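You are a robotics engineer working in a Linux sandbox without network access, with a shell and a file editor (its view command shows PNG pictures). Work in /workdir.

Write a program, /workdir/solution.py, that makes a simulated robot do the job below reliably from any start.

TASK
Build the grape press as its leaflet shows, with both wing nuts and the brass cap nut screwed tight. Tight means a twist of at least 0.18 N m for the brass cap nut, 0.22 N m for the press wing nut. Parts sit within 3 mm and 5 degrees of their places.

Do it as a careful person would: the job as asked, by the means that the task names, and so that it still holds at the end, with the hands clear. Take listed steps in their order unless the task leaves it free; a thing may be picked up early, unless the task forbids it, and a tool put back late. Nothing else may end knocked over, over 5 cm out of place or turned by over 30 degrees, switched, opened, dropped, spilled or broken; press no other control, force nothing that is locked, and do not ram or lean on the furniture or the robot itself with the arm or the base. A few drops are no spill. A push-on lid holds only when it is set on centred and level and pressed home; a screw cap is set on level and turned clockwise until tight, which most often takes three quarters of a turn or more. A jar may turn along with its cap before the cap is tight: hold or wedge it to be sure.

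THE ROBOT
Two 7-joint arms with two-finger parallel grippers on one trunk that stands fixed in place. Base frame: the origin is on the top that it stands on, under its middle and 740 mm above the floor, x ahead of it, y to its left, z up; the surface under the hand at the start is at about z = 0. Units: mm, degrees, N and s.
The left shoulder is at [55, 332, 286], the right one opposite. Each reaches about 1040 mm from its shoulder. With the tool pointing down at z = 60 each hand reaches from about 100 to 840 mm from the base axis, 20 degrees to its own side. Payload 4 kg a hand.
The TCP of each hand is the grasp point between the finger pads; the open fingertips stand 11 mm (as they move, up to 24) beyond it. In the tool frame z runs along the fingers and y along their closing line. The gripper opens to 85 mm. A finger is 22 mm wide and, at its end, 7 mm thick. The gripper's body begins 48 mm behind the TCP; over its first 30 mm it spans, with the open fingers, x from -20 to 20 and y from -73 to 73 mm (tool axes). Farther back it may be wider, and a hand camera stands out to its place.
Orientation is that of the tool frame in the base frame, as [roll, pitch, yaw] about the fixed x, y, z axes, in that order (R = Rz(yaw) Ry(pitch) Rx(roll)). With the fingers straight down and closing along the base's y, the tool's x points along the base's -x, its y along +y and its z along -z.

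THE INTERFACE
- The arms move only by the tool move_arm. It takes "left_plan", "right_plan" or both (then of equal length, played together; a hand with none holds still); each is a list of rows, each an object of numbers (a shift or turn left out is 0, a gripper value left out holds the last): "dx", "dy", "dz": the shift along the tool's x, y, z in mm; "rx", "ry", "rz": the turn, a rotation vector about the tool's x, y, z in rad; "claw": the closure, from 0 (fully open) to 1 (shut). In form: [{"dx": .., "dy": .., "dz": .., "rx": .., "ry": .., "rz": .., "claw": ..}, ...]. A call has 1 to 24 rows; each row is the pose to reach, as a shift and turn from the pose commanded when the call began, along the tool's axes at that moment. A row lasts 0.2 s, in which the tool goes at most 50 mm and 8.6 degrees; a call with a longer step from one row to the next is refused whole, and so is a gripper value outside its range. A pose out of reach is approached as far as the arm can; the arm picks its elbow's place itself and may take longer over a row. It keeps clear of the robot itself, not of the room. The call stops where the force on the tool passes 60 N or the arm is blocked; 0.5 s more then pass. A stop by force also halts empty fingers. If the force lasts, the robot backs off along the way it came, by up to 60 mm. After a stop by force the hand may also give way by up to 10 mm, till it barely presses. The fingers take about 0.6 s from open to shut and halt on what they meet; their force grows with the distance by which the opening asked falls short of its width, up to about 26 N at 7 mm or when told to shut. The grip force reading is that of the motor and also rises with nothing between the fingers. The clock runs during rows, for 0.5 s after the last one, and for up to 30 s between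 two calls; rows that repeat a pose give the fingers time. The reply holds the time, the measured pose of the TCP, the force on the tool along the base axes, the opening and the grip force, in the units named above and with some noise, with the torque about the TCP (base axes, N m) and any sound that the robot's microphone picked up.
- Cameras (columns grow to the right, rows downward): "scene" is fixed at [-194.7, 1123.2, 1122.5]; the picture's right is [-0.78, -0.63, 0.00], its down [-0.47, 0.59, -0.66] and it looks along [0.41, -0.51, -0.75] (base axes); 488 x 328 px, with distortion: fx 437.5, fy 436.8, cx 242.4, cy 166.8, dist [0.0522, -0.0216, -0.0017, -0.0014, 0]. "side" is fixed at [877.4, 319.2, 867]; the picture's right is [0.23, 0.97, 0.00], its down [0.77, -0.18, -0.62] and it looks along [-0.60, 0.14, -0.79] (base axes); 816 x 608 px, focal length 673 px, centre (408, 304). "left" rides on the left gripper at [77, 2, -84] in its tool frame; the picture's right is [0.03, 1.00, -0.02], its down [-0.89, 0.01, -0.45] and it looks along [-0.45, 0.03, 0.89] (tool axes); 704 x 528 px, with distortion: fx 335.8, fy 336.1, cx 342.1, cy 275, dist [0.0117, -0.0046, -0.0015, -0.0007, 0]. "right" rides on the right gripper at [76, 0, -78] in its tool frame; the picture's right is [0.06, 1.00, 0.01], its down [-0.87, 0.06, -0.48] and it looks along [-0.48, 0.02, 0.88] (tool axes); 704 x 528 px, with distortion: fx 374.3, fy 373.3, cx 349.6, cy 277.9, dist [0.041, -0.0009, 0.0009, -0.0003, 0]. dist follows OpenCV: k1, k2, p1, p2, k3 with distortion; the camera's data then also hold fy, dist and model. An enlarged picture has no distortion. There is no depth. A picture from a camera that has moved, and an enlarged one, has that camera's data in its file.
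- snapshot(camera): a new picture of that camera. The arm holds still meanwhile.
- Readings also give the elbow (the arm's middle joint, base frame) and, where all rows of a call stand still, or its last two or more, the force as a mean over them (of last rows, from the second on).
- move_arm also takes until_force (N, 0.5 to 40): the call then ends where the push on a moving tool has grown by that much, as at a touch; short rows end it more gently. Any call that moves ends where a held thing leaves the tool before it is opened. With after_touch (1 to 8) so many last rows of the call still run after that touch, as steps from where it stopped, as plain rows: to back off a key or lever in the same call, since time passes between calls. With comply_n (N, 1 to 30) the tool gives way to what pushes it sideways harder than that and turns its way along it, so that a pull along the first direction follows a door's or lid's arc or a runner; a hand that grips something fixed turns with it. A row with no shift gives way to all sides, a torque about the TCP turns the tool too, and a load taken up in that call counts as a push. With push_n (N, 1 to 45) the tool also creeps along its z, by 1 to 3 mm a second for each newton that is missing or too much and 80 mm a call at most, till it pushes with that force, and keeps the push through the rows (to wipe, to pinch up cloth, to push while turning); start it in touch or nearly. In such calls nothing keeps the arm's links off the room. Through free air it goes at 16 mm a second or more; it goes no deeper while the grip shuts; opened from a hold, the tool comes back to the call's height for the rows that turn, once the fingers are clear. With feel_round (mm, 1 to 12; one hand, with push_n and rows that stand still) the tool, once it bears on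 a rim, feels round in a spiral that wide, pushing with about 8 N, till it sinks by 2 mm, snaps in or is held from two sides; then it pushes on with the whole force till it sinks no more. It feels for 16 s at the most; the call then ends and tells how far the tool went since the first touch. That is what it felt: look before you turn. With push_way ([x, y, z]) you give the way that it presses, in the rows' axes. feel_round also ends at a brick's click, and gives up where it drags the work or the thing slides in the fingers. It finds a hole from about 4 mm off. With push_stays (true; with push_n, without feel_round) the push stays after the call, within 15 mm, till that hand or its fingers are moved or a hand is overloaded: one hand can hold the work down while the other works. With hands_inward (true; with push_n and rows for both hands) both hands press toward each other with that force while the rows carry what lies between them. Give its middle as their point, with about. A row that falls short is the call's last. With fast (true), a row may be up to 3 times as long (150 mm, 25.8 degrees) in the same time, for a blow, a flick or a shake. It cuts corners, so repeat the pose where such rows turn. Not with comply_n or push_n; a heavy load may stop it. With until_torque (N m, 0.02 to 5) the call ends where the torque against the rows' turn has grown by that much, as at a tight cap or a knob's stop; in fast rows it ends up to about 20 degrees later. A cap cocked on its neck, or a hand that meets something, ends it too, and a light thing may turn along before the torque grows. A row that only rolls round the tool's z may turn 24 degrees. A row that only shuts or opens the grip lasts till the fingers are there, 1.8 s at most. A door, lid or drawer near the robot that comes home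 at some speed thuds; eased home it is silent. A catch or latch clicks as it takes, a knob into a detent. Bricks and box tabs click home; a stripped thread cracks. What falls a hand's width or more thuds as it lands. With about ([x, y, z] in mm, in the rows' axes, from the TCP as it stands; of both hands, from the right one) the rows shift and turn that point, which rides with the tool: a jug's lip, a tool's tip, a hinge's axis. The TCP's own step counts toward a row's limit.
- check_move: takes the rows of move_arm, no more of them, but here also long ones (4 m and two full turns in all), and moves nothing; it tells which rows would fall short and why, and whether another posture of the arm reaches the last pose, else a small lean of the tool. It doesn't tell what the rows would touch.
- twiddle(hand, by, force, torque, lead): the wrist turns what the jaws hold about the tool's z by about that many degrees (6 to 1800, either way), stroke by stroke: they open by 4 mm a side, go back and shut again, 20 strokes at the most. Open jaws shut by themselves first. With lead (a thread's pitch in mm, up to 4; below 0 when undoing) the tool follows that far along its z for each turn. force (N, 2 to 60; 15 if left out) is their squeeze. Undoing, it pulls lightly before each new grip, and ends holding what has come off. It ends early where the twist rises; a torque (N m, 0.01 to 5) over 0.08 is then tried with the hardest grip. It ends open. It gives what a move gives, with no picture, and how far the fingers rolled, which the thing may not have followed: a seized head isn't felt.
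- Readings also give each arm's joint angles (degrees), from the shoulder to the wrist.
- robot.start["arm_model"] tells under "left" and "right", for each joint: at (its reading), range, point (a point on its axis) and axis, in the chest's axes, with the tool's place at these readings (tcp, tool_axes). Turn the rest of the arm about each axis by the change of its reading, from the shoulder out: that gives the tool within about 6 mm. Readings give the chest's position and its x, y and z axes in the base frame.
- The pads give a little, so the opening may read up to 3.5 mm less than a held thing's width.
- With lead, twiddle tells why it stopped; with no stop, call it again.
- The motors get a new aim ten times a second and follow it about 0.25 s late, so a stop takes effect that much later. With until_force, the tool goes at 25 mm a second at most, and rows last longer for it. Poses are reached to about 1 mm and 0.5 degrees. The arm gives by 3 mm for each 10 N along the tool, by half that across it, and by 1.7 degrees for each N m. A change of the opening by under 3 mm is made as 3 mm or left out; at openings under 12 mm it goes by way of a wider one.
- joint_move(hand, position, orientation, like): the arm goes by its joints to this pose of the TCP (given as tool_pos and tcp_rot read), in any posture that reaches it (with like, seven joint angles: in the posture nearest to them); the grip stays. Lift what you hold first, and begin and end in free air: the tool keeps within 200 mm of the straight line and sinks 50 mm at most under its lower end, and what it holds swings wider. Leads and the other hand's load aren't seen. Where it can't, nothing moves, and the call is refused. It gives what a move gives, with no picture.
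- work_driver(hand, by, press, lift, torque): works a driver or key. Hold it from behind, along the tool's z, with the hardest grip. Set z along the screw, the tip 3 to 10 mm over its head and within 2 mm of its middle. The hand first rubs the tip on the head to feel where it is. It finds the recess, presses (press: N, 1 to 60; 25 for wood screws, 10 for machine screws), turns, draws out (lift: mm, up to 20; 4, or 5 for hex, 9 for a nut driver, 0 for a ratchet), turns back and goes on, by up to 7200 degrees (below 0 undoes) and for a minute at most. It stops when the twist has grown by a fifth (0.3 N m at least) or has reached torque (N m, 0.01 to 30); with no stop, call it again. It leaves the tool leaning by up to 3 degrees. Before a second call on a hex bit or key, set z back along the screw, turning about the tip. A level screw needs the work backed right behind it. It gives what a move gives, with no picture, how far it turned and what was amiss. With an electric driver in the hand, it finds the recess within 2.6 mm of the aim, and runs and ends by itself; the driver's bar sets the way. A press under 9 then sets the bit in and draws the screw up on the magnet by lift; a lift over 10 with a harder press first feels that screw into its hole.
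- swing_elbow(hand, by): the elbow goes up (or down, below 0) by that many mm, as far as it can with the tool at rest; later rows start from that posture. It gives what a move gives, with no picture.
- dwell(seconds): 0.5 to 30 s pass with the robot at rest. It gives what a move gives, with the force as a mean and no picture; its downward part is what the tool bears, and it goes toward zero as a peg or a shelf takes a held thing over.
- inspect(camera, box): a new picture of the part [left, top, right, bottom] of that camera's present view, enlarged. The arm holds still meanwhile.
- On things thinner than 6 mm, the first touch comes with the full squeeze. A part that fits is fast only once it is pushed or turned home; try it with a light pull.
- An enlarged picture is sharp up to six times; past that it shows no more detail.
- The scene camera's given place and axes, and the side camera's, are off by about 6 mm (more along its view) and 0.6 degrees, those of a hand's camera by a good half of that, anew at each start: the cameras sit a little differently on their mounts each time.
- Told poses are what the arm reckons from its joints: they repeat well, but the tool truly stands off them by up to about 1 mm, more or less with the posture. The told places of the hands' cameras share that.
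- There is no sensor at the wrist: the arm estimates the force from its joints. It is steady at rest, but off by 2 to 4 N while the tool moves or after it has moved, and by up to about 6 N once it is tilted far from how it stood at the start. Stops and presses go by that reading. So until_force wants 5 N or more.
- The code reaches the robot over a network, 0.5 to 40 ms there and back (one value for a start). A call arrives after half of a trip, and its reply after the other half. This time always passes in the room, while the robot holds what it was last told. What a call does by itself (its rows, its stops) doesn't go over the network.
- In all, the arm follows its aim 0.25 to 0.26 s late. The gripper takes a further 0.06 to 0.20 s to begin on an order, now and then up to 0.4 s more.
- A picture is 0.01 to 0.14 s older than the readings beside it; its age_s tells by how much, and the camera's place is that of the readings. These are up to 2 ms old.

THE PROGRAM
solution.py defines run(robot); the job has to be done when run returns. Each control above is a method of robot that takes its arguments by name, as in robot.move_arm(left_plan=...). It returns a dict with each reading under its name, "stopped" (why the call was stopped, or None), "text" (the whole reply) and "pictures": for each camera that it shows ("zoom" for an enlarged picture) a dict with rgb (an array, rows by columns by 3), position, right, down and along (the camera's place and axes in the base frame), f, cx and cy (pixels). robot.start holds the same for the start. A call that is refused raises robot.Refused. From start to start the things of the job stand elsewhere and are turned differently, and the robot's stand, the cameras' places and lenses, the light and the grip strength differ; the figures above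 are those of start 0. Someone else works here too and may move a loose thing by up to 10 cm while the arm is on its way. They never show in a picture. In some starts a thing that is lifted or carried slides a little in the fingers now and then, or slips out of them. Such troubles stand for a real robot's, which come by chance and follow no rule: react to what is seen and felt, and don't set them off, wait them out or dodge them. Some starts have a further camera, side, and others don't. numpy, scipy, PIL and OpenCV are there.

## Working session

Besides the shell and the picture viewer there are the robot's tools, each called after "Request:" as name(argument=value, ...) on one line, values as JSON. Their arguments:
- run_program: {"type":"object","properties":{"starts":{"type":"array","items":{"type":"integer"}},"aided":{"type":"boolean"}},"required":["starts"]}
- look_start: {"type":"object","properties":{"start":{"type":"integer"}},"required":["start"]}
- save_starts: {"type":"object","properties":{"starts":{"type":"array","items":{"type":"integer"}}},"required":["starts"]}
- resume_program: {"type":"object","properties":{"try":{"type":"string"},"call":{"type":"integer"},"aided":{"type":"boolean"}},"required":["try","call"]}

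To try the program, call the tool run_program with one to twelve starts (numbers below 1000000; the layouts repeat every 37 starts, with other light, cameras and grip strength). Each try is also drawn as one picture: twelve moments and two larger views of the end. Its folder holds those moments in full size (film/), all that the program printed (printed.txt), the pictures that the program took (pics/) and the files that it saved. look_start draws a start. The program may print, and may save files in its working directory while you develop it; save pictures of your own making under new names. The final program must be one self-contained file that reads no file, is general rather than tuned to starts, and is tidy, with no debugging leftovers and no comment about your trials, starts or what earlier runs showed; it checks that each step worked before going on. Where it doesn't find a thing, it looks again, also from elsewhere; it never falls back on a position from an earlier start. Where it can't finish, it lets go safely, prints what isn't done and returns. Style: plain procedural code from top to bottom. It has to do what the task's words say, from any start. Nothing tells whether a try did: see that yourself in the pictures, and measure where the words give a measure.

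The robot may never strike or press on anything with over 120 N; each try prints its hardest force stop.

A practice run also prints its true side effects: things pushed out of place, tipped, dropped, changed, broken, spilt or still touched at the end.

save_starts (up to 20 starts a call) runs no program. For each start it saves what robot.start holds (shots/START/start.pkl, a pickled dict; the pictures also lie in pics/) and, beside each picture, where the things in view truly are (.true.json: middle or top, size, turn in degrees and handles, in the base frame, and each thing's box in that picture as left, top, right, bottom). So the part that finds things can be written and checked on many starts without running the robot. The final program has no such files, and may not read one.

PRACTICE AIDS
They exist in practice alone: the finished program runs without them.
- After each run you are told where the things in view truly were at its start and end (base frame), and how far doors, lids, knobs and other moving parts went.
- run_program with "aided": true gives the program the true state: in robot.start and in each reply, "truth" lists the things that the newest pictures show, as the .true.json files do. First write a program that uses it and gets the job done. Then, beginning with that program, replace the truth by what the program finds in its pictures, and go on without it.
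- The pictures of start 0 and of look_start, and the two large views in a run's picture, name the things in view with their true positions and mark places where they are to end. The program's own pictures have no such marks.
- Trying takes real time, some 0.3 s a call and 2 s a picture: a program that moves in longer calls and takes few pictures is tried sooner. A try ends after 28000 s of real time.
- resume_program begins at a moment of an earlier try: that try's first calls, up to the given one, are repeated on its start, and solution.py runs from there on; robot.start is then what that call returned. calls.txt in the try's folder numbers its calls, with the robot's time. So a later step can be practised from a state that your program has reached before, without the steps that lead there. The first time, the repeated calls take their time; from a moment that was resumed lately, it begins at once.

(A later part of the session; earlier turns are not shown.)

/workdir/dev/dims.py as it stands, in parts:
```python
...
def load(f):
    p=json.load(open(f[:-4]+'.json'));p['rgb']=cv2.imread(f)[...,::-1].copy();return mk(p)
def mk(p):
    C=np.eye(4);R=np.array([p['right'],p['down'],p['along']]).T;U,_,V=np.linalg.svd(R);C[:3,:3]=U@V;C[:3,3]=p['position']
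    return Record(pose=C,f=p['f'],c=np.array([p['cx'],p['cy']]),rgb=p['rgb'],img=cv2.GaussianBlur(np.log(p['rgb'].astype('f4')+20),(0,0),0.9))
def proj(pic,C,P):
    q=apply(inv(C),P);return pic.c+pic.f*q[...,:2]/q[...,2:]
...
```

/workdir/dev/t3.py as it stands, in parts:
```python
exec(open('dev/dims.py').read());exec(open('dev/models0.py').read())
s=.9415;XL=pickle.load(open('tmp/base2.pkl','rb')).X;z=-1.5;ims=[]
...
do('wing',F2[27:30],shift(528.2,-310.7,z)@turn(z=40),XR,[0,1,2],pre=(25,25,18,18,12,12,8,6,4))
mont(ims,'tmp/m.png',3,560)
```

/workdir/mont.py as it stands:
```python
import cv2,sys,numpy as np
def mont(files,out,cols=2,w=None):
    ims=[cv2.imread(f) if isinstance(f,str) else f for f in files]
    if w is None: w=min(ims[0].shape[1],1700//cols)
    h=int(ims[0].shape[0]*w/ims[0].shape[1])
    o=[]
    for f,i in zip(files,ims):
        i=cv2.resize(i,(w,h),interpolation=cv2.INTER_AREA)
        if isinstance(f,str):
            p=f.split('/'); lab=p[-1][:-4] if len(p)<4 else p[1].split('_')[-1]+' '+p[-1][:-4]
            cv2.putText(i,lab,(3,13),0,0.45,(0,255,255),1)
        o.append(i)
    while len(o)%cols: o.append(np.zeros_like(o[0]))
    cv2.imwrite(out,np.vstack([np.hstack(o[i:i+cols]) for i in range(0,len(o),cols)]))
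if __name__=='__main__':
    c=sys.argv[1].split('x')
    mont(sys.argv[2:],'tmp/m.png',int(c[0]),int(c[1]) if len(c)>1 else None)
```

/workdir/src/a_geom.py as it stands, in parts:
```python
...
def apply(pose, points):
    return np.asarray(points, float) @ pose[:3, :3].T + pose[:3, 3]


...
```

```bash
cd /workdir; sed -E 's/\[[-0-9., ]{30,}\] \[[-0-9. ]+\]//' runs/008_start17/printed.txt | tail -n +11 | cut -c1-330 | grep -v -E "^left_|^chest"; cat > dev/t4.py <<'E'
exec(open('dev/dims.py').read())
V=pickle.load(open('runs/008_start17/grip.pkl','rb'));ims=[]
for i,v in enumerate(V):
    p=mk(v['pic']);Z,A=np.meshgrid(np.arange(-240,40,.4),np.arange(-80,80,.4)+(30 if i==3 else 0),indexing='ij')
    P=np.stack([0*A,A,Z] if i<3 else [A,0*A,Z],-1)
    im=cv2.remap(p.rgb[...,::-1].copy(),proj(p,p.pose,apply(v['T'],P)).astype('f4'),None,1);im=((im/255)**.55*255).astype('u1')
    for z in range(-240,40,20):
        cv2.putText(im,str(z),(0,int((z+240)/.4)+4),0,.35,(0,255,255))
        for a in range(-80,120,20): cv2.circle(im,(int((a-A[0,0])/.4),int((z+240)/.4)),1,(0,255,0) if a else (0,0,255),-1)
    ims.append(im);print(v['w'])
cv2.imwrite('tmp/m.png',np.hstack(ims))
E
python3 dev/t4.py
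```

```text
claw 0.0 right n 1 t 36.8 err [-0.1  0.1  0. ] [ 0.1 -0.1 -0.2] [0.2, 2.0, -0.2] 84.8  None [('left_mean force', [2.5, -1.67, 0.79]), ('right_mean force', [0.07, 1.82, -0.31])]
claw 0.1 right n 1 t 37.7 err [-0.1  0.1  0. ] [ 0.1 -0.1 -0.2] [0.1, 1.9, -0.2] 76.9  None [('left_mean force', [2.49, -1.66, 0.79]), ('right_mean force', [0.16, 1.97, -0.24])]
claw 0.2 right n 1 t 38.7 err [-0.1  0.1 -0.1] [ 0.1 -0.1 -0.2] [0.1, 2.0, -0.2] 68.0  None [('left_mean force', [2.49, -1.67, 0.81]), ('right_mean force', [0.15, 1.95, -0.22])]
claw 0.30000000000000004 right n 1 t 39.6 err [-0.1  0.1 -0.1] [ 0.1 -0.1 -0.2] [0.1, 2.0, -0.2] 60.1  None [('left_mean force', [2.48, -1.67, 0.8]), ('right_mean force', [0.16, 1.94, -0.2])]
claw 0.4 right n 1 t 40.6 err [-0.1  0.1 -0.1] [ 0.1 -0.1 -0.2] [0.1, 1.9, -0.2] 50.8  None [('left_mean force', [2.48, -1.67, 0.81]), ('right_mean force', [0.16, 1.95, -0.19])]
claw 0.5 right n 1 t 41.5 err [-0.1  0.1 -0.2] [ 0.1 -0.1 -0.2] [0.1, 1.9, -0.1] 42.8  None [('left_mean force', [2.46, -1.66, 0.79]), ('right_mean force', [0.15, 1.94, -0.17])]
claw 0.6000000000000001 right n 1 t 42.4 err [-0.1  0.1 -0.2] [ 0.1 -0.1 -0.2] [0.1, 1.9, -0.1] 34.0  None [('left_mean force', [2.44, -1.67, 0.79]), ('right_mean force', [0.14, 1.94, -0.17])]
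claw 0.7000000000000001 right n 1 t 43.4 err [-0.1  0.2 -0.2] [ 0.1 -0.1 -0.2] [0.2, 1.9, -0.2] 26.0  None [('left_mean force', [2.47, -1.68, 0.79]), ('right_mean force', [0.16, 1.95, -0.18])]
claw 0.8 right n 1 t 44.3 err [-0.1  0.2 -0.3] [ 0.1 -0.1 -0.2] [0.2, 1.9, -0.2] 17.2  None [('left_mean force', [2.46, -1.67, 0.8]), ('right_mean force', [0.16, 1.95, -0.17])]
claw 0.9 right n 1 t 45.3 err [-0.1  0.2 -0.3] [ 0.1 -0.1 -0.2] [0.2, 1.9, -0.2] 8.0  None [('left_mean force', [2.46, -1.65, 0.82]), ('right_mean force', [0.15, 1.94, -0.16])]
claw 1.0 right n 1 t 46.2 err [-0.1  0.2 -0.4] [ 0.1 -0.1 -0.2] [0.2, 1.9, -0.1] 0.0  None [('left_mean force', [2.43, -1.66, 0.79]), ('right_mean force', [0.16, 1.94, -0.16])]
0.3 right n 1 t 47.0 err [-0.4  0.2 -0.3] [ 0.1 -0.1 -0.2] [0.1, 1.9, -0.1] 0.0  None []
0.3 right n 1 t 47.7 err [ 0.5  0.  -0.1] [ 0.1 -0.1 -0.2] [0.4, 1.5, -0.1] 0.0  None []
0.3 right n 1 t 48.4 err [-0.1  0.2  0. ] [ 0.1 -0.1 -0.2] [0.3, 1.7, -0.1] 0.0  None []
-0.3 right n 1 t 49.2 err [0.2 0.2 0. ] [ 0.1 -0.1 -0.2] [0.3, 1.6, -0.2] 0.0  None []
-0.3 right n 1 t 49.9 err [0.5 0.2 0. ] [ 0.1 -0.1 -0.2] [0.3, 1.7, -0.1] 0.0  None []
1 right n 1 t 50.7 err [ 0.3  0.  -0.2] [ 0.1 -0.1 -0.2] [0.1, 1.3, 0.1] 0.0  None []
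1 right n 1 t 51.4 err [ 0.3 -0.2 -0.2] [ 0.1 -0.1 -0.2] [0.2, 1.4, 0.0] 0.0  None []
-1 right n 1 t 52.1 err [ 0.4  0.1 -0.5] [ 0.1 -0.1 -0.2] [1.4, 1.2, -0.2] 0.0  None []
-1 right n 1 t 52.9 err [ 0.6  0.3 -0.4] [ 0.1 -0.1 -0.2] [2.2, 1.0, -0.3] 0.0  None []
0 right n 1 t 53.6 err [ 0.6  0.2 -0.4] [ 0.1 -0.1 -0.2] [2.2, 1.0, -0.3] 0.0  None [('left_mean force', [2.42, -1.72, 0.78]), ('right_mean force', [2.15, 0.96, -0.29])]
0 right n 1 t 54.4 err [ 0.6  0.2 -0.4] [ 0.1 -0.1 -0.2] [2.2, 0.9, -0.3] 0.0  None [('left_mean force', [2.43, -1.69, 0.77]), ('right_mean force', [2.15, 0.95, -0.29])]
5 right n 1 t 55.1 err [ 0.   0.4 -0.3] [ 0.1 -0.1 -0.2] [1.5, 0.6, -0.3] 0.0  None []
-5 right n 1 t 55.8 err [ 0.2  0.  -0.5] [ 0.1 -0.2 -0.2] [2.2, 0.5, 1.1] 0.0  None []
right n 2 t 56.9 err [ 0.7  0.  -0.3] [ 0.   0.2 -0.2] [0.6, 1.7, 2.0] 0.0  None []
right n 5 t 58.3 err [ 0.3  0.3 12.8] [ 0.3 -0.3 -0.1] [2.6, 0.4, 1.6] 0.0  stopped in row 4 (right hand): the force on the tool changed by as much as was asked; the commanded pose now lies on the row's line, as far along as the tool got [('stopped in row 4 (right hand)', "the force on the tool changed by as much as was asked; t
touch [520.3, -259.7, 17.8]
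dwell [520.2, -259.9, 17.7] [2.6, 0.4, 1.5] [2.6, 0.37, 1.51]
  step 1 [520.3, -259.6, 16.7] [2.6, 0.6, 1.7]
  step 1 [519.9, -259.6, 16.0] [2.4, 0.0, 1.9]
  step 1 [520.1, -259.7, 15.3] [2.2, 0.1, 2.3]
  step -1 [520.0, -259.8, 16.2] [2.6, 0.2, 1.7]
  step -1 [520.3, -259.6, 17.3] [2.8, 0.5, 1.4]
  step -1 [520.3, -259.7, 18.4] [3.3, 0.6, 1.3]
  step -1 [520.2, -259.6, 19.4] [2.8, 0.6, 0.9]
  step -1 [520.2, -259.6, 20.3] [2.5, 0.3, 1.0]
  step -10 [520.0, -260.0, 30.6] [2.2, 1.4, 0.8]
right n 1 t 66.7 err [-0.1 -0.2 -1.1] [-0.2 -0.1 -0.1] [0.8, 0.7, 3.4] 0.0  None []
right n 11 t 68.9 err [ 0.9 -0.2 10.4] [-0.2 -0.5 -0. ] [-0.4, 1.4, 1.4] 0.0  stopped in row 8 (right hand): the force on the tool changed by as much as was asked; the commanded pose now lies on the row's line, as far along as the tool got [('stopped in row 8 (right hand)', "the force on the tool changed by as much as was asked;
touch [520.9, -260.2, 15.4]
dwell [519.9, -259.9, 14.9] [0.1, 1.4, 2.3] [-0.13, 1.31, 2.15]
  step 1 [520.2, -260.0, 14.2] [0.2, 1.1, 2.8]
  step 1 [520.4, -259.9, 14.0] [0.1, 0.9, 3.9]
  step 1 [520.4, -259.9, 14.0] [-1.0, 0.8, 6.6]
  step -1 [520.4, -260.0, 14.0] [-0.3, 0.8, 4.5]
  step -1 [520.0, -259.9, 14.2] [-0.3, 0.7, 2.5]
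  step -1 [520.3, -259.9, 14.5] [0.3, 0.5, 2.3]
  step -1 [520.1, -260.1, 15.5] [1.3, 0.5, 1.6]
  step -1 [520.0, -259.7, 16.6] [1.4, 0.7, 1.2]
  step -10 [519.8, -260.0, 26.5] [1.4, 1.1, 0.4]
right n 1 t 77.4 err [-0.2 -0.1  0.6] [-0.2  0.1  0. ] [1.2, 1.1, 1.1] 0.0  None []
right n 21 t 81.0 err [0.4 0.2 9.2] [ 0.  -0.2  0. ] [0.5, 1.3, 3.5] 0.0  stopped in row 15 (right hand): the force on the tool changed by as much as was asked; the commanded pose now lies on the row's line, as far along as the tool got [('stopped in row 15 (right hand)', "the force on the tool changed by as much as was asked; t
touch [520.4, -259.8, 14.2]
dwell [520.5, -260.0, 14.2] [0.4, 1.4, 3.0] [0.44, 1.38, 3.1]
  step 1 [520.7, -260.1, 13.9] [0.3, 0.6, 4.2]
  step 1 [520.7, -260.1, 13.9] [1.3, 0.3, 6.4]
  step 1 [520.7, -260.1, 13.9] [0.6, 0.3, 8.5]
  step -1 [520.7, -260.1, 13.9] [1.4, 0.4, 6.4]
  step -1 [520.2, -260.1, 13.9] [0.3, 0.9, 4.9]
  step -1 [520.0, -260.1, 14.0] [0.8, 0.9, 2.4]
  step -1 [520.2, -259.5, 15.2] [1.6, 0.8, 1.4]
  step -1 [520.2, -259.6, 15.9] [1.1, 0.3, 1.5]
  step -10 [520.8, -260.2, 26.5] [0.0, 0.3, 1.7]
right hand would fall short: row 3 (row 3: joint 4 at its end (1 is at the shoulder); short by 129.0 mm and 35.0 degrees; no clear posture reaches the last pose from here; it does with the tool turned by [-30.0, 0.0, 0.0] degrees about the base axes)
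every row is in reach
every row is in reach
time_s: 92.4
right_tool_pos: [399.7, -300.0, 300.0]
right_tcp_rot: [-179.8, -0.3, 90.0]
right_force: [2.7, -0.2, 1.2]
right_torque: [-0.11, 0.42, 0.07]
right_grip_width: 0.0
right_gripper_force: 23.6
right_joint angles: [21.4, 5.5, 18.7, 102.3, -2.1, 72.6, 87.9]
right_elbow: [102.1, -319.8, 704.1]
                                                                                                                                                                                                                                                                                                                                          
85.3
27.3
10.1
10.1
```

```bash
cd /workdir && ls . src dev runs && cat src/a_geom.py src/b_shapes.py
```

```text
.:
dev
mont.py
pics
runs
shots
solution.py
src
start0
tmp

dev:
basic.py
dims.py
kin.py
models0.py
ortho_all.py
t1.py
t2.py
t3.py
t4.py

runs:
003_start8
004_start8
005_start22
006_start22
007_start22
008_start17

src:
a_geom.py
b_shapes.py
"""Builds the grape press: strainer, ten staves, hoop, crossbar, washers, wing nuts, handle, cap nut.

Things are found and measured by fitting edge models to the pictures of the hand cameras.
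Poses are 4 x 4 matrices in the base frame; lengths are in mm and angles in degrees.
"""
import itertools
from types import SimpleNamespace as Record

import cv2
import numpy as np
from numpy.linalg import inv, norm
from scipy.spatial import ConvexHull
from scipy.spatial.transform import Rotation


# ---------------------------------------------------------------- poses

def shift(x=0.0, y=0.0, z=0.0):
    pose = np.eye(4)
    pose[:3, 3] = x, y, z
    return pose


def turn(x=0.0, y=0.0, z=0.0):
    """The turn by a rotation vector."""
    pose = np.eye(4)
    pose[:3, :3] = cv2.Rodrigues(np.radians(np.array([x, y, z], float)))[0]
    return pose


def apply(pose, points):
    return np.asarray(points, float) @ pose[:3, :3].T + pose[:3, 3]


def turn_of(pose):
    return Rotation.from_matrix(pose[:3, :3]).as_rotvec(degrees=True)


def yaw_of(pose):
    return np.degrees(np.arctan2(pose[1, 0], pose[0, 0]))


def lean_of(pose):
    return np.degrees(np.arccos(np.clip(pose[2, 2], -1, 1)))


def wrap(angle, period=360):
    return (angle + period / 2) % period - period / 2


def swing(a, b):
    """The smallest turn that takes direction a to direction b, as a rotation vector."""
    axis = np.cross(a, b)
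    return axis / max(norm(axis), 1e-9) * np.degrees(np.arctan2(norm(axis), np.dot(a, b)))


def nudged(pose, step):
    """The pose, shifted and turned along its own axes."""
    return pose @ shift(*step[:3]) @ turn(*step[3:6])


# ---------------------------------------------------------------- shapes

def block(corners, pose=np.eye(4)):
    """A convex solid: its face planes and its edges."""
    corners = apply(pose, corners)
    hull = ConvexHull(corners)
    edges = []
    for face, others in enumerate(hull.neighbors):
        for other in others[others > face]:
            if hull.equations[face, :3] @ hull.equations[other, :3] < 0.99:
                edges.append(corners[np.intersect1d(hull.simplices[face], hull.simplices[other])])
    return Record(planes=np.unique(hull.equations.round(5), axis=0), edges=edges, profile=None)


def loft(*levels, pose=np.eye(4)):
    """A convex solid through the rectangles (x0, x1, y0, y1, z)."""
    return block([(x, y, z) for x0, x1, y0, y1, z in levels for x in (x0, x1) for y in (y0, y1)], pose)


def box(x0, x1, y0, y1, z0, z1, pose=np.eye(4)):
    return loft((x0, x1, y0, y1, z0), (x0, x1, y0, y1, z1), pose=pose)


def lathe(*profile, x=0.0, y=0.0, smooth=()):
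    """An upright solid of revolution through the points (radius, z); the smooth ones show no edge."""
    return Record(profile=np.array(profile, float), centre=np.array([x, y, 0.0]), smooth=smooth)


def shape(solids, spacing):
    """Solids with points along their edges, and the edges' directions there."""
    points, ways = [], []
    for solid in solids:
        if solid.profile is None:
            for a, b in solid.edges:
                count = int(norm(b - a) / spacing + 0.5)
                points += [a + (b - a) * (i + 0.5) / count for i in range(count)]
                ways += [(b - a) / norm(b - a)] * count
            continue
        for index, (radius, z) in enumerate(solid.profile):
            if radius > 0 and index not in solid.smooth:
                for a in np.linspace(0, 2 * np.pi, max(int(2 * np.pi * radius / spacing), min(int(5 * radius), 24)), False):
                    points.append(solid.centre + (radius * np.cos(a), radius * np.sin(a), z))
                    ways.append((-np.sin(a), np.cos(a), 0))
    points = np.array(points)
    return Record(solids=solids, spacing=spacing, points=points, ways=np.array(ways),
                  bounds=box(*np.array([points.min(0) - 1, points.max(0) + 1]).T.ravel()))


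def outline(form, eye):
    """The edge points of a shape and the points on the contours of its round solids, seen from eye."""
    points, ways = [form.points], [form.ways]
    for solid in form.solids:
        if solid.profile is None:
            continue
        x, y, z = eye - solid.centre
        for (r0, z0), (r1, z1) in zip(solid.profile, solid.profile[1:]):
            count = int(abs(z1 - z0) / form.spacing + 0.5)
            cosine = (r0 + (r1 - r0) * (z - z0) / (z1 - z0)) / (np.hypot(x, y) + 1e-9) if count else 1
            if abs(cosine) < 1:
                for a in np.arctan2(y, x) + np.arccos(cosine) * np.array([-1, 1]):
                    low, high = (solid.centre + (r * np.cos(a), r * np.sin(a), h) for r, h in ((r0, z0), (r1, z1)))
                    points.append(low + np.outer((np.arange(count) + 0.5) / count, high - low))
                    ways.append(np.tile((high - low) / norm(high - low), (count, 1)))
    return np.vstack(points), np.vstack(ways)


def hides(solid, points, eye):
    """Which of the points lie behind the solid, seen from eye."""
    ray = eye - points
    length = norm(ray, axis=1, keepdims=True)
    ray = ray / length
    with np.errstate(all="ignore"):
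        if solid.profile is None:
            rate = ray @ solid.planes[:, :3].T + 1e-12
            meet = -(points @ solid.planes[:, :3].T + solid.planes[:, 3] + 0.05) / rate
            enter = np.where(rate < 0, meet, 0).max(1)
            return enter < np.where(rate > 0, meet, length).min(1)
        x, y, z = (points - solid.centre).T[:, :, None]
        u, v, w = ray.T[:, :, None]
        (r0, z0), (dr, dz) = solid.profile[:-1].T, np.diff(solid.profile, axis=0).T
        dz = np.where(dz == 0, 1e-3, dz)
        radius, growth = r0 + dr * (z - z0) / dz, dr * w / dz
        a, b, c = u * u + v * v - growth ** 2, x * u + y * v - radius * growth, x * x + y * y - radius ** 2
        hidden = np.zeros(len(points), bool)
        for sign in (-1, 1):
            meet = (-b + sign * np.sqrt(b * b - a * c)) / a
            share = (z + meet * w - z0) / dz
            hidden |= ((meet > 0.3) & (meet < length) & (share >= 0) & (share <= 1)).any(1)
        return hidden


def hidden_by(bodies, points, eye):
    """Which of the points lie behind one of the bodies, each a shape with its pose and size."""
    hidden = np.zeros(len(points), bool)
    for form, placing in bodies:
        back = inv(placing)
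        local, local_eye = apply(back, points), apply(back, eye)
        open_ = np.flatnonzero(~hidden & hides(form.bounds, local, local_eye))
        for solid in form.solids:
            if len(open_):
                behind = hides(solid, local[open_], local_eye)
                hidden[open_[behind]] = True
                open_ = open_[~behind]
    return hidden
```

```bash
cd /workdir && cat dev/basic.py dev/models0.py dev/dims.py
```

```text
import numpy as np, time, pickle, cv2
from scipy.spatial.transform import Rotation as Rot
S={}
def T_of(R,p):
    T=np.eye(4);T[:3,:3]=R;T[:3,3]=p;return T
def meas(h):
    r=S['r'];return T_of(Rot.from_euler('xyz',r[h+'_tcp_rot'],degrees=True).as_matrix(),r[h+'_tool_pos'])
def down(p,yaw,tilt=0):
    R=Rot.from_euler('z',yaw,degrees=True)*Rot.from_euler('x',180,degrees=True)*Rot.from_euler('y',tilt,degrees=True)
    return T_of(R.as_matrix(),p)
SH={'left':np.array([60,330.]),'right':np.array([60,-330.])}
def wrap(a): return (a+180)%360-180
def cyl(h,T):
    d=T[:2,3]-T[:2,2]*310-SH[h]; az=np.degrees(np.arctan2(d[1],d[0]))
    yaw=np.degrees(np.arctan2(T[0,1],-T[1,1]))
    tilt=np.degrees(np.arctan2(T[2,0],-T[2,2]))
    return np.array([*T[:3,3],az+wrap(yaw-az),tilt])
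def go(robot,h,T,claw=None,v=45,**kw):
    a=cyl(h,S[h]);b=cyl(h,T)
    n=int(max(np.linalg.norm(a[:3]-b[:3])/v,np.linalg.norm(a[3:]-b[3:])/7.5))+1
    P=[down(c[:3],c[3],c[4]) for c in (a+(b-a)*i/n for i in range(1,n+1))]
    for k in range(0,n,24):
        rows=[]
        for Q in P[k:k+24]:
            D=np.linalg.inv(S[h])@Q; rv=Rot.from_matrix(D[:3,:3]).as_rotvec()
            row=dict(zip(['dx','dy','dz','rx','ry','rz'],map(float,[*D[:3,3],*rv])))
            if claw is not None: row['claw']=claw
            rows.append(row)
        t=time.time()
        S['r']=r=robot.move_arm(**{h+'_plan':rows},**kw)
        S[h]=Q
    M=meas(h)
    print(h,'n',n,'t',r['time_s'],'wall %.1f'%(time.time()-t),'err',(M[:3,3]-T[:3,3]).round(1),np.degrees(Rot.from_matrix(M[:3,:3]@T[:3,:3].T).as_rotvec()).round(2),r[h+'_force'],r[h+'_grip_width'],r[h+'_joint angles'],r['stopped'],[k for k in r if k not in robot.start and 'allow' not in k])
    if r['stopped']: S[h]=M
    return r
def init(robot):
    S['r']=robot.start
    for h in SH:
        S[h]=meas(h);p=robot.start['pictures'][h]
        S['X'+h]=np.linalg.inv(S[h])@T_of(np.array([p['right'],p['down'],p['along']]).T,p['position'])
        S['K'+h]=p
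def zoom(robot,h,P,rad):
    p=S.get('K'+h) or robot.start['pictures'][h]
    C=meas(h)@S['X'+h] if h in SH else T_of(np.array([p['right'],p['down'],p['along']]).T,p['position'])
    q=C[:3,:3].T@(np.array(P)-C[:3,3]);u=p['cx']+p['f']*q[0]/q[2];v=p['cy']+p['f']*q[1]/q[2];s=p['f']*rad/q[2]
    H,W=p['rgb'].shape[:2]
    return robot.inspect(camera=h,box=[int(max(0,u-s*4/3)),int(max(0,v-s)),int(min(W,u+s*4/3)),int(min(H,v+s))])['pictures']['zoom']
def lookpose(h,P,dist,yaw,tilt,up=12):
    T=down([0,0,0],yaw,tilt);C=T@S['X'+h]
    d=C[:3,:3]@np.array([0,-np.sin(np.radians(up)),np.cos(np.radians(up))])
    T[:3,3]=np.array(P)-d*dist-C[:3,3]
    return T
def angles(h,T):
    w=T[:3,3]-309.5*T[:3,2]-[*SH[h],285.7];az=np.arctan2(w[1],w[0]);rho=np.hypot(*w[:2]);D=np.linalg.norm(w)
    q4=np.arccos(np.clip((D*D-420.8**2-314.4**2)/(2*420.8*314.4),-1,1))
    q2=np.arctan2(rho,w[2])-np.arctan2(314.4*np.sin(q4),420.8+314.4*np.cos(q4))
    R=Rot.from_euler('z',-az).as_matrix()@T[:3,:3]
    f=np.array([np.sin(q2+q4),0,np.cos(q2+q4)]);n=np.cross(f,R[:,2]);sg=np.sign(n[1]);n*=sg
    q6=sg*np.arccos(f@R[:,2]);q7=np.arctan2(n@R[:,0],-n@R[:,1])
    return np.degrees([az,q2,q4,q6,q7]),rho,R
def polar(h,T):
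    q,rho,R=angles(h,T)
    ax=np.cross([0,0,-1],R[:,2]);s=np.linalg.norm(ax);sw=ax/max(s,1e-9)*np.arctan2(s,-R[2,2])
    U=Rot.from_rotvec(-sw).as_matrix()@R;tw=np.degrees(np.arctan2(U[1,0],U[0,0]))
    return np.array([q[0],rho,T[2,3],sw[0],sw[1],q[4]+wrap(tw-q[4])])
def unpolar(h,c):
    R=(Rot.from_euler('z',c[0],degrees=True)*Rot.from_rotvec([c[3],c[4],0])*Rot.from_euler('xz',[180,c[5]],degrees=True)).as_matrix()
    a=np.radians(c[0]);xy=SH[h]+c[1]*np.array([np.cos(a),np.sin(a)])+309.5*R[:2,2]
    return T_of(R,[*xy,c[2]])
def ok(h,T):
    q=angles(h,T)[0];return 15<q[2]<141 and 15<q[3]<114 and abs(q[4])<160
def go(robot,h,T,claw=None,v=45,**kw):
    a=polar(h,S[h]);b=polar(h,T)
    P=[unpolar(h,a+(b-a)*i/20) for i in range(21)]
    n=int(20*max(max(np.linalg.norm(A[:3,3]-B[:3,3])/v,np.degrees(Rot.from_matrix(A[:3,:3].T@B[:3,:3]).magnitude())/8) for A,B in zip(P,P[1:])))+1
    P=[unpolar(h,a+(b-a)*i/n) for i in range(1,n+1)]
    for k in range(0,n,24):
        rows=[]
        for Q in P[k:k+24]:
            D=np.linalg.inv(S[h])@Q; rv=Rot.from_matrix(D[:3,:3]).as_rotvec()
            row=dict(zip(['dx','dy','dz','rx','ry','rz'],map(float,np.round([*D[:3,3],*rv],5))))
            if claw is not None: row['claw']=float(claw)
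            rows.append(row)
        t=time.time()
        S['r']=r=robot.move_arm(**{h+'_plan':rows},**kw)
        S[h]=Q
        notes=[(k,r[k]) for k in r if k not in robot.start and 'allow' not in k]
        if r['stopped'] or 'out of reach' in r['text']: S[h]=meas(h);break
    M=meas(h)
    print(h,'n',n,'t',r['time_s'],'err',(M[:3,3]-T[:3,3]).round(1),np.degrees(Rot.from_matrix(M[:3,:3]@T[:3,:3].T).as_rotvec()).round(2),r[h+'_force'],r[h+'_grip_width'],r[h+'_joint angles'],angles(h,T)[0].round(),r['stopped'],notes)
    return r
def m_base(d):
    S=[lathe((0,d.zb),(d.R,d.zb),(d.R,d.zr),(d.Ri,d.zr),(d.Ri,d.zf),(0,d.zf))]
    for k in range(10):
        T=turn(z=36*k)
        S.append(loft((d.o0,d.o1,-d.ow,d.ow,d.zf),(d.o0,d.o1,-d.ow,d.ow,d.oz0),(d.o2,d.o1,-d.ow,d.ow,d.oz1),pose=T))
        S.append(loft((d.i0,d.i1,-d.iw,d.iw,d.zf),(d.i0,d.i1,-d.iw,d.iw,d.iz0),(d.i0,d.i2,-d.iw,d.iw,d.iz1),pose=T))
        S.append(block([(r,sg*w,z) for r,w in((d.d0,d.dw0),(d.d1,d.dw1)) for sg in(-1,1) for z in(d.zf,d.dz)],turn(z=36*k+18)))
    for sg in(-1,1):
        S.append(lathe((d.pr,d.lz),(d.pr,d.pz0),(d.pr1,d.pz),(d.sr,d.pz),(d.sr,d.sz),(d.sr1,195),(0,195),x=sg*d.px))
        S.append(box(83,114.4,-13.4,13.4,d.lz0,d.lz-.6,turn(z=90+90*sg)))
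        S.append(box(sg*d.s0,sg*d.s1,-d.sy,-83,d.zb,d.spz))
    return shape(S,4)
D_base=dict(R=85,Ri=81.5,zb=16,zr=34,zf=22,o0=61,o1=65,o2=63.5,ow=20,oz0=40,oz1=43,i0=48,i1=50.5,i2=49,iw=10.5,iz0=36,iz1=39,d0=50,d1=60,dw0=2.3,dw1=5.5,dz=39,pr=8,pr1=7,pz0=159,pz=160,sr=5,sr1=4.2,sz=194,px=104,lz=34,lz0=17,s0=9,s1=12,sy=110,spz=28)
def m_bar(d):
    S=[lathe((d.R,0),(d.R,d.t),(d.sr,d.t2),(d.sr,d.h0),(d.hr,d.h0),(d.hr,d.h1-1),(d.hr-1,d.h1),(d.sr,d.h1),(d.sr,d.sz),(0,d.sz)),
       box(-d.L,d.L,-d.w,d.w,d.z0,d.z1),
       loft((-d.q,d.q,-d.q,d.q,d.sz),(-d.q,d.q,-d.q,d.q,d.qz),(-d.q1,d.q1,-d.q1,d.q1,d.qz1)),
       lathe((d.tr,d.qz1),(d.tr,d.tz-1),(d.tr1,d.tz),(0,d.tz))]
    S+=[lathe((d.hole,d.z1+.1),(0,d.z1+.1),x=sg*d.px) for sg in(-1,1)]
    return shape(S,3)
D_bar=dict(R=47,t=4,sr=7,t2=10,h0=50,hr=16,h1=68,sz=80,L=118,w=12,z0=52,z1=66,q=4.3,qz=88,q1=2.6,qz1=91,tr=2.8,tr1=2,tz=101,hole=5.5,px=102)
def m_hoop(d):
    S=[lathe((d.R0,0),(d.R1,d.h),(d.Ri,d.h),(d.Ri,d.h-d.t),(d.R1-3,d.h-d.t),(d.R0-1,0))]
    S+=[box(-d.w,d.w,sg*d.y0,sg*d.y1,d.h,d.H) for sg in(-1,1)]
    return shape(S,3)
D_hoop=dict(R0=69.5,R1=68,Ri=53,h=16,t=2,w=13,y0=58,y1=63,H=33)
def m_disc(d): return shape([lathe((d.R,0),(d.R,d.t),(d.k,d.t),(d.k,d.h0),(d.k1,d.h),(0,d.h))],3)
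D_disc=dict(R=47,t=3,k=7,h0=22.5,k1=6,h=24)
def m_handle(d):
    S=[box(sg*d.q,sg*d.c,-d.w,d.w,0,d.h) for sg in(-1,1)]+[box(-d.q,d.q,sg*d.qy,sg*d.w,0,d.h) for sg in(-1,1)]
    S+=[lathe((d.r,0),(d.r,d.h-1),(d.r-1,d.h-.1),(0,d.h-.1),x=sg*d.cx) for sg in(-1,1)]
    return shape(S,2)
D_handle=dict(q=5,qy=5,c=44,w=9,h=14,r=11,cx=50)
def m_washer(d): return shape([lathe((d.r,0),(d.R,0),(d.R,d.h),(d.r1,d.h),(d.r,d.h1),(d.r,0),smooth=(5,))],1.5)
D_washer=dict(r=5.5,R=12.5,h=8,r1=6.2,h1=7.2)
def m_wing(d):
    S=[lathe((d.r,0),(d.R0,0),(d.R,d.h),(d.r1,d.h),(d.r,d.h1),(d.r,0),smooth=(5,))]
    S+=[block([(sg*x,y,z) for x,z in((d.x0,d.z0),(d.x1,d.z1),(d.x2,d.z2),(d.x3,d.H),(d.x4,d.H),(d.x0,d.z5)) for y in(-d.t,d.t)]) for sg in(-1,1)]
    return shape(S,1.5)
D_wing=dict(r=5.2,R=10.5,R0=10.5,h=12,r1=6,h1=11.2,x0=8,z0=2,x1=16,z1=4,x2=23,z2=17,x3=21,x4=15,H=25,z5=12,t=2)
def m_cap(d): return shape([lathe((d.R,0),(d.R,d.h),(d.R*.8,d.h+.45*d.H),(d.R*.45,d.h+.85*d.H),(0,d.h+d.H),smooth=(2,3))],1.5)
D_cap=dict(R=12,h=12,H=6)
def stave_solid(d,pose=np.eye(4)): return loft((-d.w,d.w,-d.t,d.t,0),(-d.w,d.w,-d.t,d.t,d.z),(-d.w1,d.w1,-d.t1,d.t1,d.H),pose=pose)
def m_rack(d):
    S=[box(-d.A,d.A,-d.B,d.B,0,d.h)]
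    for k in range(-2,3):
        T=shift(y=k*d.py)
        S+=[box(-d.a,d.a,sg*d.b0,sg*d.b1,d.h,d.h1,T) for sg in(-1,1)]
        S+=[box(x0,x1,-d.b0,d.b0,d.h,d.h1,T) for x0,x1 in((-d.a,-d.e),(-d.m,d.m),(d.e,d.a))]
        S+=[stave_solid(d,T@shift(sg*d.px,0,10)) for sg in(-1,1)]
    return shape(S,4)
D_rack=dict(A=62,B=104,h=10,py=42,a=56,b0=5.7,b1=11.5,h1=34,e=48,m=18,px=33,w=14,t=5,z=95,w1=12,t1=2,H=100)
import sys,glob,json,pickle;sys.path.insert(0,"/workdir")
exec(open('src/a_geom.py').read());exec(open('src/b_shapes.py').read())
from mont import mont
def load(f):
    p=json.load(open(f[:-4]+'.json'));p['rgb']=cv2.imread(f)[...,::-1].copy();return mk(p)
def mk(p):
    C=np.eye(4);R=np.array([p['right'],p['down'],p['along']]).T;U,_,V=np.linalg.svd(R);C[:3,:3]=U@V;C[:3,3]=p['position']
    return Record(pose=C,f=p['f'],c=np.array([p['cx'],p['cy']]),rgb=p['rgb'],img=cv2.GaussianBlur(np.log(p['rgb'].astype('f4')+20),(0,0),0.9))
def proj(pic,C,P):
    q=apply(inv(C),P);return pic.c+pic.f*q[...,:2]/q[...,2:]
def tri(obs):
    A=0;b=0
    for pic,uv in obs:
        d=pic.pose[:3,:3]@[*((np.array(uv)-pic.c)/pic.f),1];d/=norm(d);M=np.eye(3)-np.outer(d,d);A=A+M;b=b+M@pic.pose[:3,3]
    return np.linalg.solve(A,b)
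F1=sorted(glob.glob('runs/005_start22/pics/*zoom.png'));F2=sorted(glob.glob('runs/007_start22/pics/*zoom.png'))
def sc(s): return np.diag([s,s,s,1.])
def vis(pic,C,form,T,others=()):
    P,D=outline(form,apply(inv(T),C[:3,3]));W=apply(T,P);uv=proj(pic,C,W)
    H,Wd=pic.rgb.shape[:2]
    ok=~hidden_by([(form,T),*others],W,C[:3,3])&(uv>4).all(1)&(uv<[Wd-5,H-5]).all(1)
    t=proj(pic,C,apply(T,P+D*0.1))-uv;t/=norm(t,axis=1,keepdims=True)
    return P[ok],uv[ok],t[ok],ok
def draw(pic,C,form,T,k=1):
    im=cv2.resize(pic.rgb[...,::-1].copy(),None,fx=k,fy=k)
    for u in vis(pic,C,form,T)[1]: cv2.circle(im,tuple(np.round(((u+.5)*k-.5)*16).astype(int)),14,(0,255,0),-1,cv2.LINE_AA,4)
    return im
from scipy.spatial import cKDTree
def peaks(pic,uv,t,L):
    n=np.stack([-t[:,1],t[:,0]],1);d=np.arange(-L-2,L+3)
    pr=0
    for a in(-2,0,2):
        g=(uv+a*t)[:,None]+d[None,:,None]*n[:,None]
        pr=pr+cv2.remap(pic.img,g.astype('f4'),None,cv2.INTER_CUBIC,borderMode=cv2.BORDER_REPLICATE)/3
    g=norm(pr[:,2:]-pr[:,:-2],axis=2)
    a,b,c=g[:,:-2],g[:,1:-1],g[:,2:]
    pk=(b>a)&(b>=c)
    off=d[2:-2]+np.where(pk,0.5*(a-c)/np.minimum(a-2*b+c,-1e-9),0)
    return n,off,pk*b*b/(b*b+0.12**2)
def fitdims(mk_,D,pics,T0,s,X=None,free=None,sig=(8,6,4,3,2,1.5,1.2,1.2),vprior=(0.3,0.05),fitX=False,dprior=2.0,Tfree=(0,1,2,5),V=None):
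    names=list(D) if free is None else free;D=dict(D);nv=len(pics)
    x=np.zeros(12+6*nv);
    if X is not None: x[6:12]=X
    if V is not None: x[12:]=V
    pri=np.r_[[30 if i in Tfree else 1e-3 for i in range(6)],[5,5,5,.5,.5,.5] if fitX else [1e-3]*6,np.tile(np.repeat(vprior,3),nv)]
    x0=np.zeros_like(x)
    if not fitX: x0[6:12]=x[6:12]
    Tf=lambda x:nudged(T0,x[:6])@sc(s)
    Cf=lambda x,i:nudged(nudged(pics[i].pose,x[6:12]),x[12+6*i:18+6*i])
    for sg in sig:
        form=mk_(Record(**D));forms=[mk_(Record(**{**D,k:D[k]+1e-3})) for k in names]
        dat=[]
        for i,p in enumerate(pics):
            C=Cf(x,i);T=Tf(x);P,uv,t,ok=vis(p,C,form,T)
            if len(P)==0: continue
            n,off,w=peaks(p,uv,t,int(3*sg)+1)
            J=np.zeros((len(P),len(x)+len(names)))
            for j in [*range(12),*range(12+6*i,18+6*i)]:
                y=x.copy();y[j]+=1e-3;J[:,j]=((proj(p,Cf(y,i),apply(Tf(y),P))-uv)*n).sum(1)*1e3
            for j,f2 in enumerate(forms):
                Q=outline(f2,apply(inv(T),C[:3,3]))[0];dd,ix=cKDTree(Q).query(P)
                J[:,len(x)+j]=((proj(p,C,apply(T,Q[ix]))-uv)*n).sum(1)*1e3*(dd<5e-3)
            dat.append((J,off,w))
        J,off,w=[np.vstack(a) for a in zip(*dat)]
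        dx=np.zeros(J.shape[1]);PI=np.r_[1/pri**2,[1/dprior**2]*len(names)]
        for it in range(6):
            k=w*np.exp(-.5*((off-(J@dx)[:,None])/sg)**2);tg=(k*off).sum(1)/(k.sum(1)+1e-9);W=k.sum(1)/(k.sum(1)+.3)/sg**2/3
            Hh=J.T@(J*W[:,None])+np.diag(PI)
            dx=np.linalg.solve(Hh,J.T@(W*tg)-PI*np.r_[x-x0,np.zeros(len(names))])
        x=x+dx[:len(x)]
        for j,k_ in enumerate(names): D[k_]+=dx[len(x)+j]
    print('score',k.max(1).mean().round(3),'rms',np.sqrt((W*(tg-J@dx)**2).sum()/W.sum()).round(2))
    sd=np.sqrt(np.diag(inv(Hh)))[len(x):]
    if names: print(','.join('%s=%.2f%s'%(k,D[k],'?' if e>.25 else '') for k,e in zip(names,sd)))
    T=nudged(T0,x[:6]);print('pose',T[:3,3].round(2),round(yaw_of(T),2),'X',x[6:12].round(2),'V rms',x[12:].reshape(-1,6).std(0).round(2))
    return Record(D=D,T=T,X=x[6:12],V=x[12:],C=[Cf(x,i) for i in range(nv)])
```

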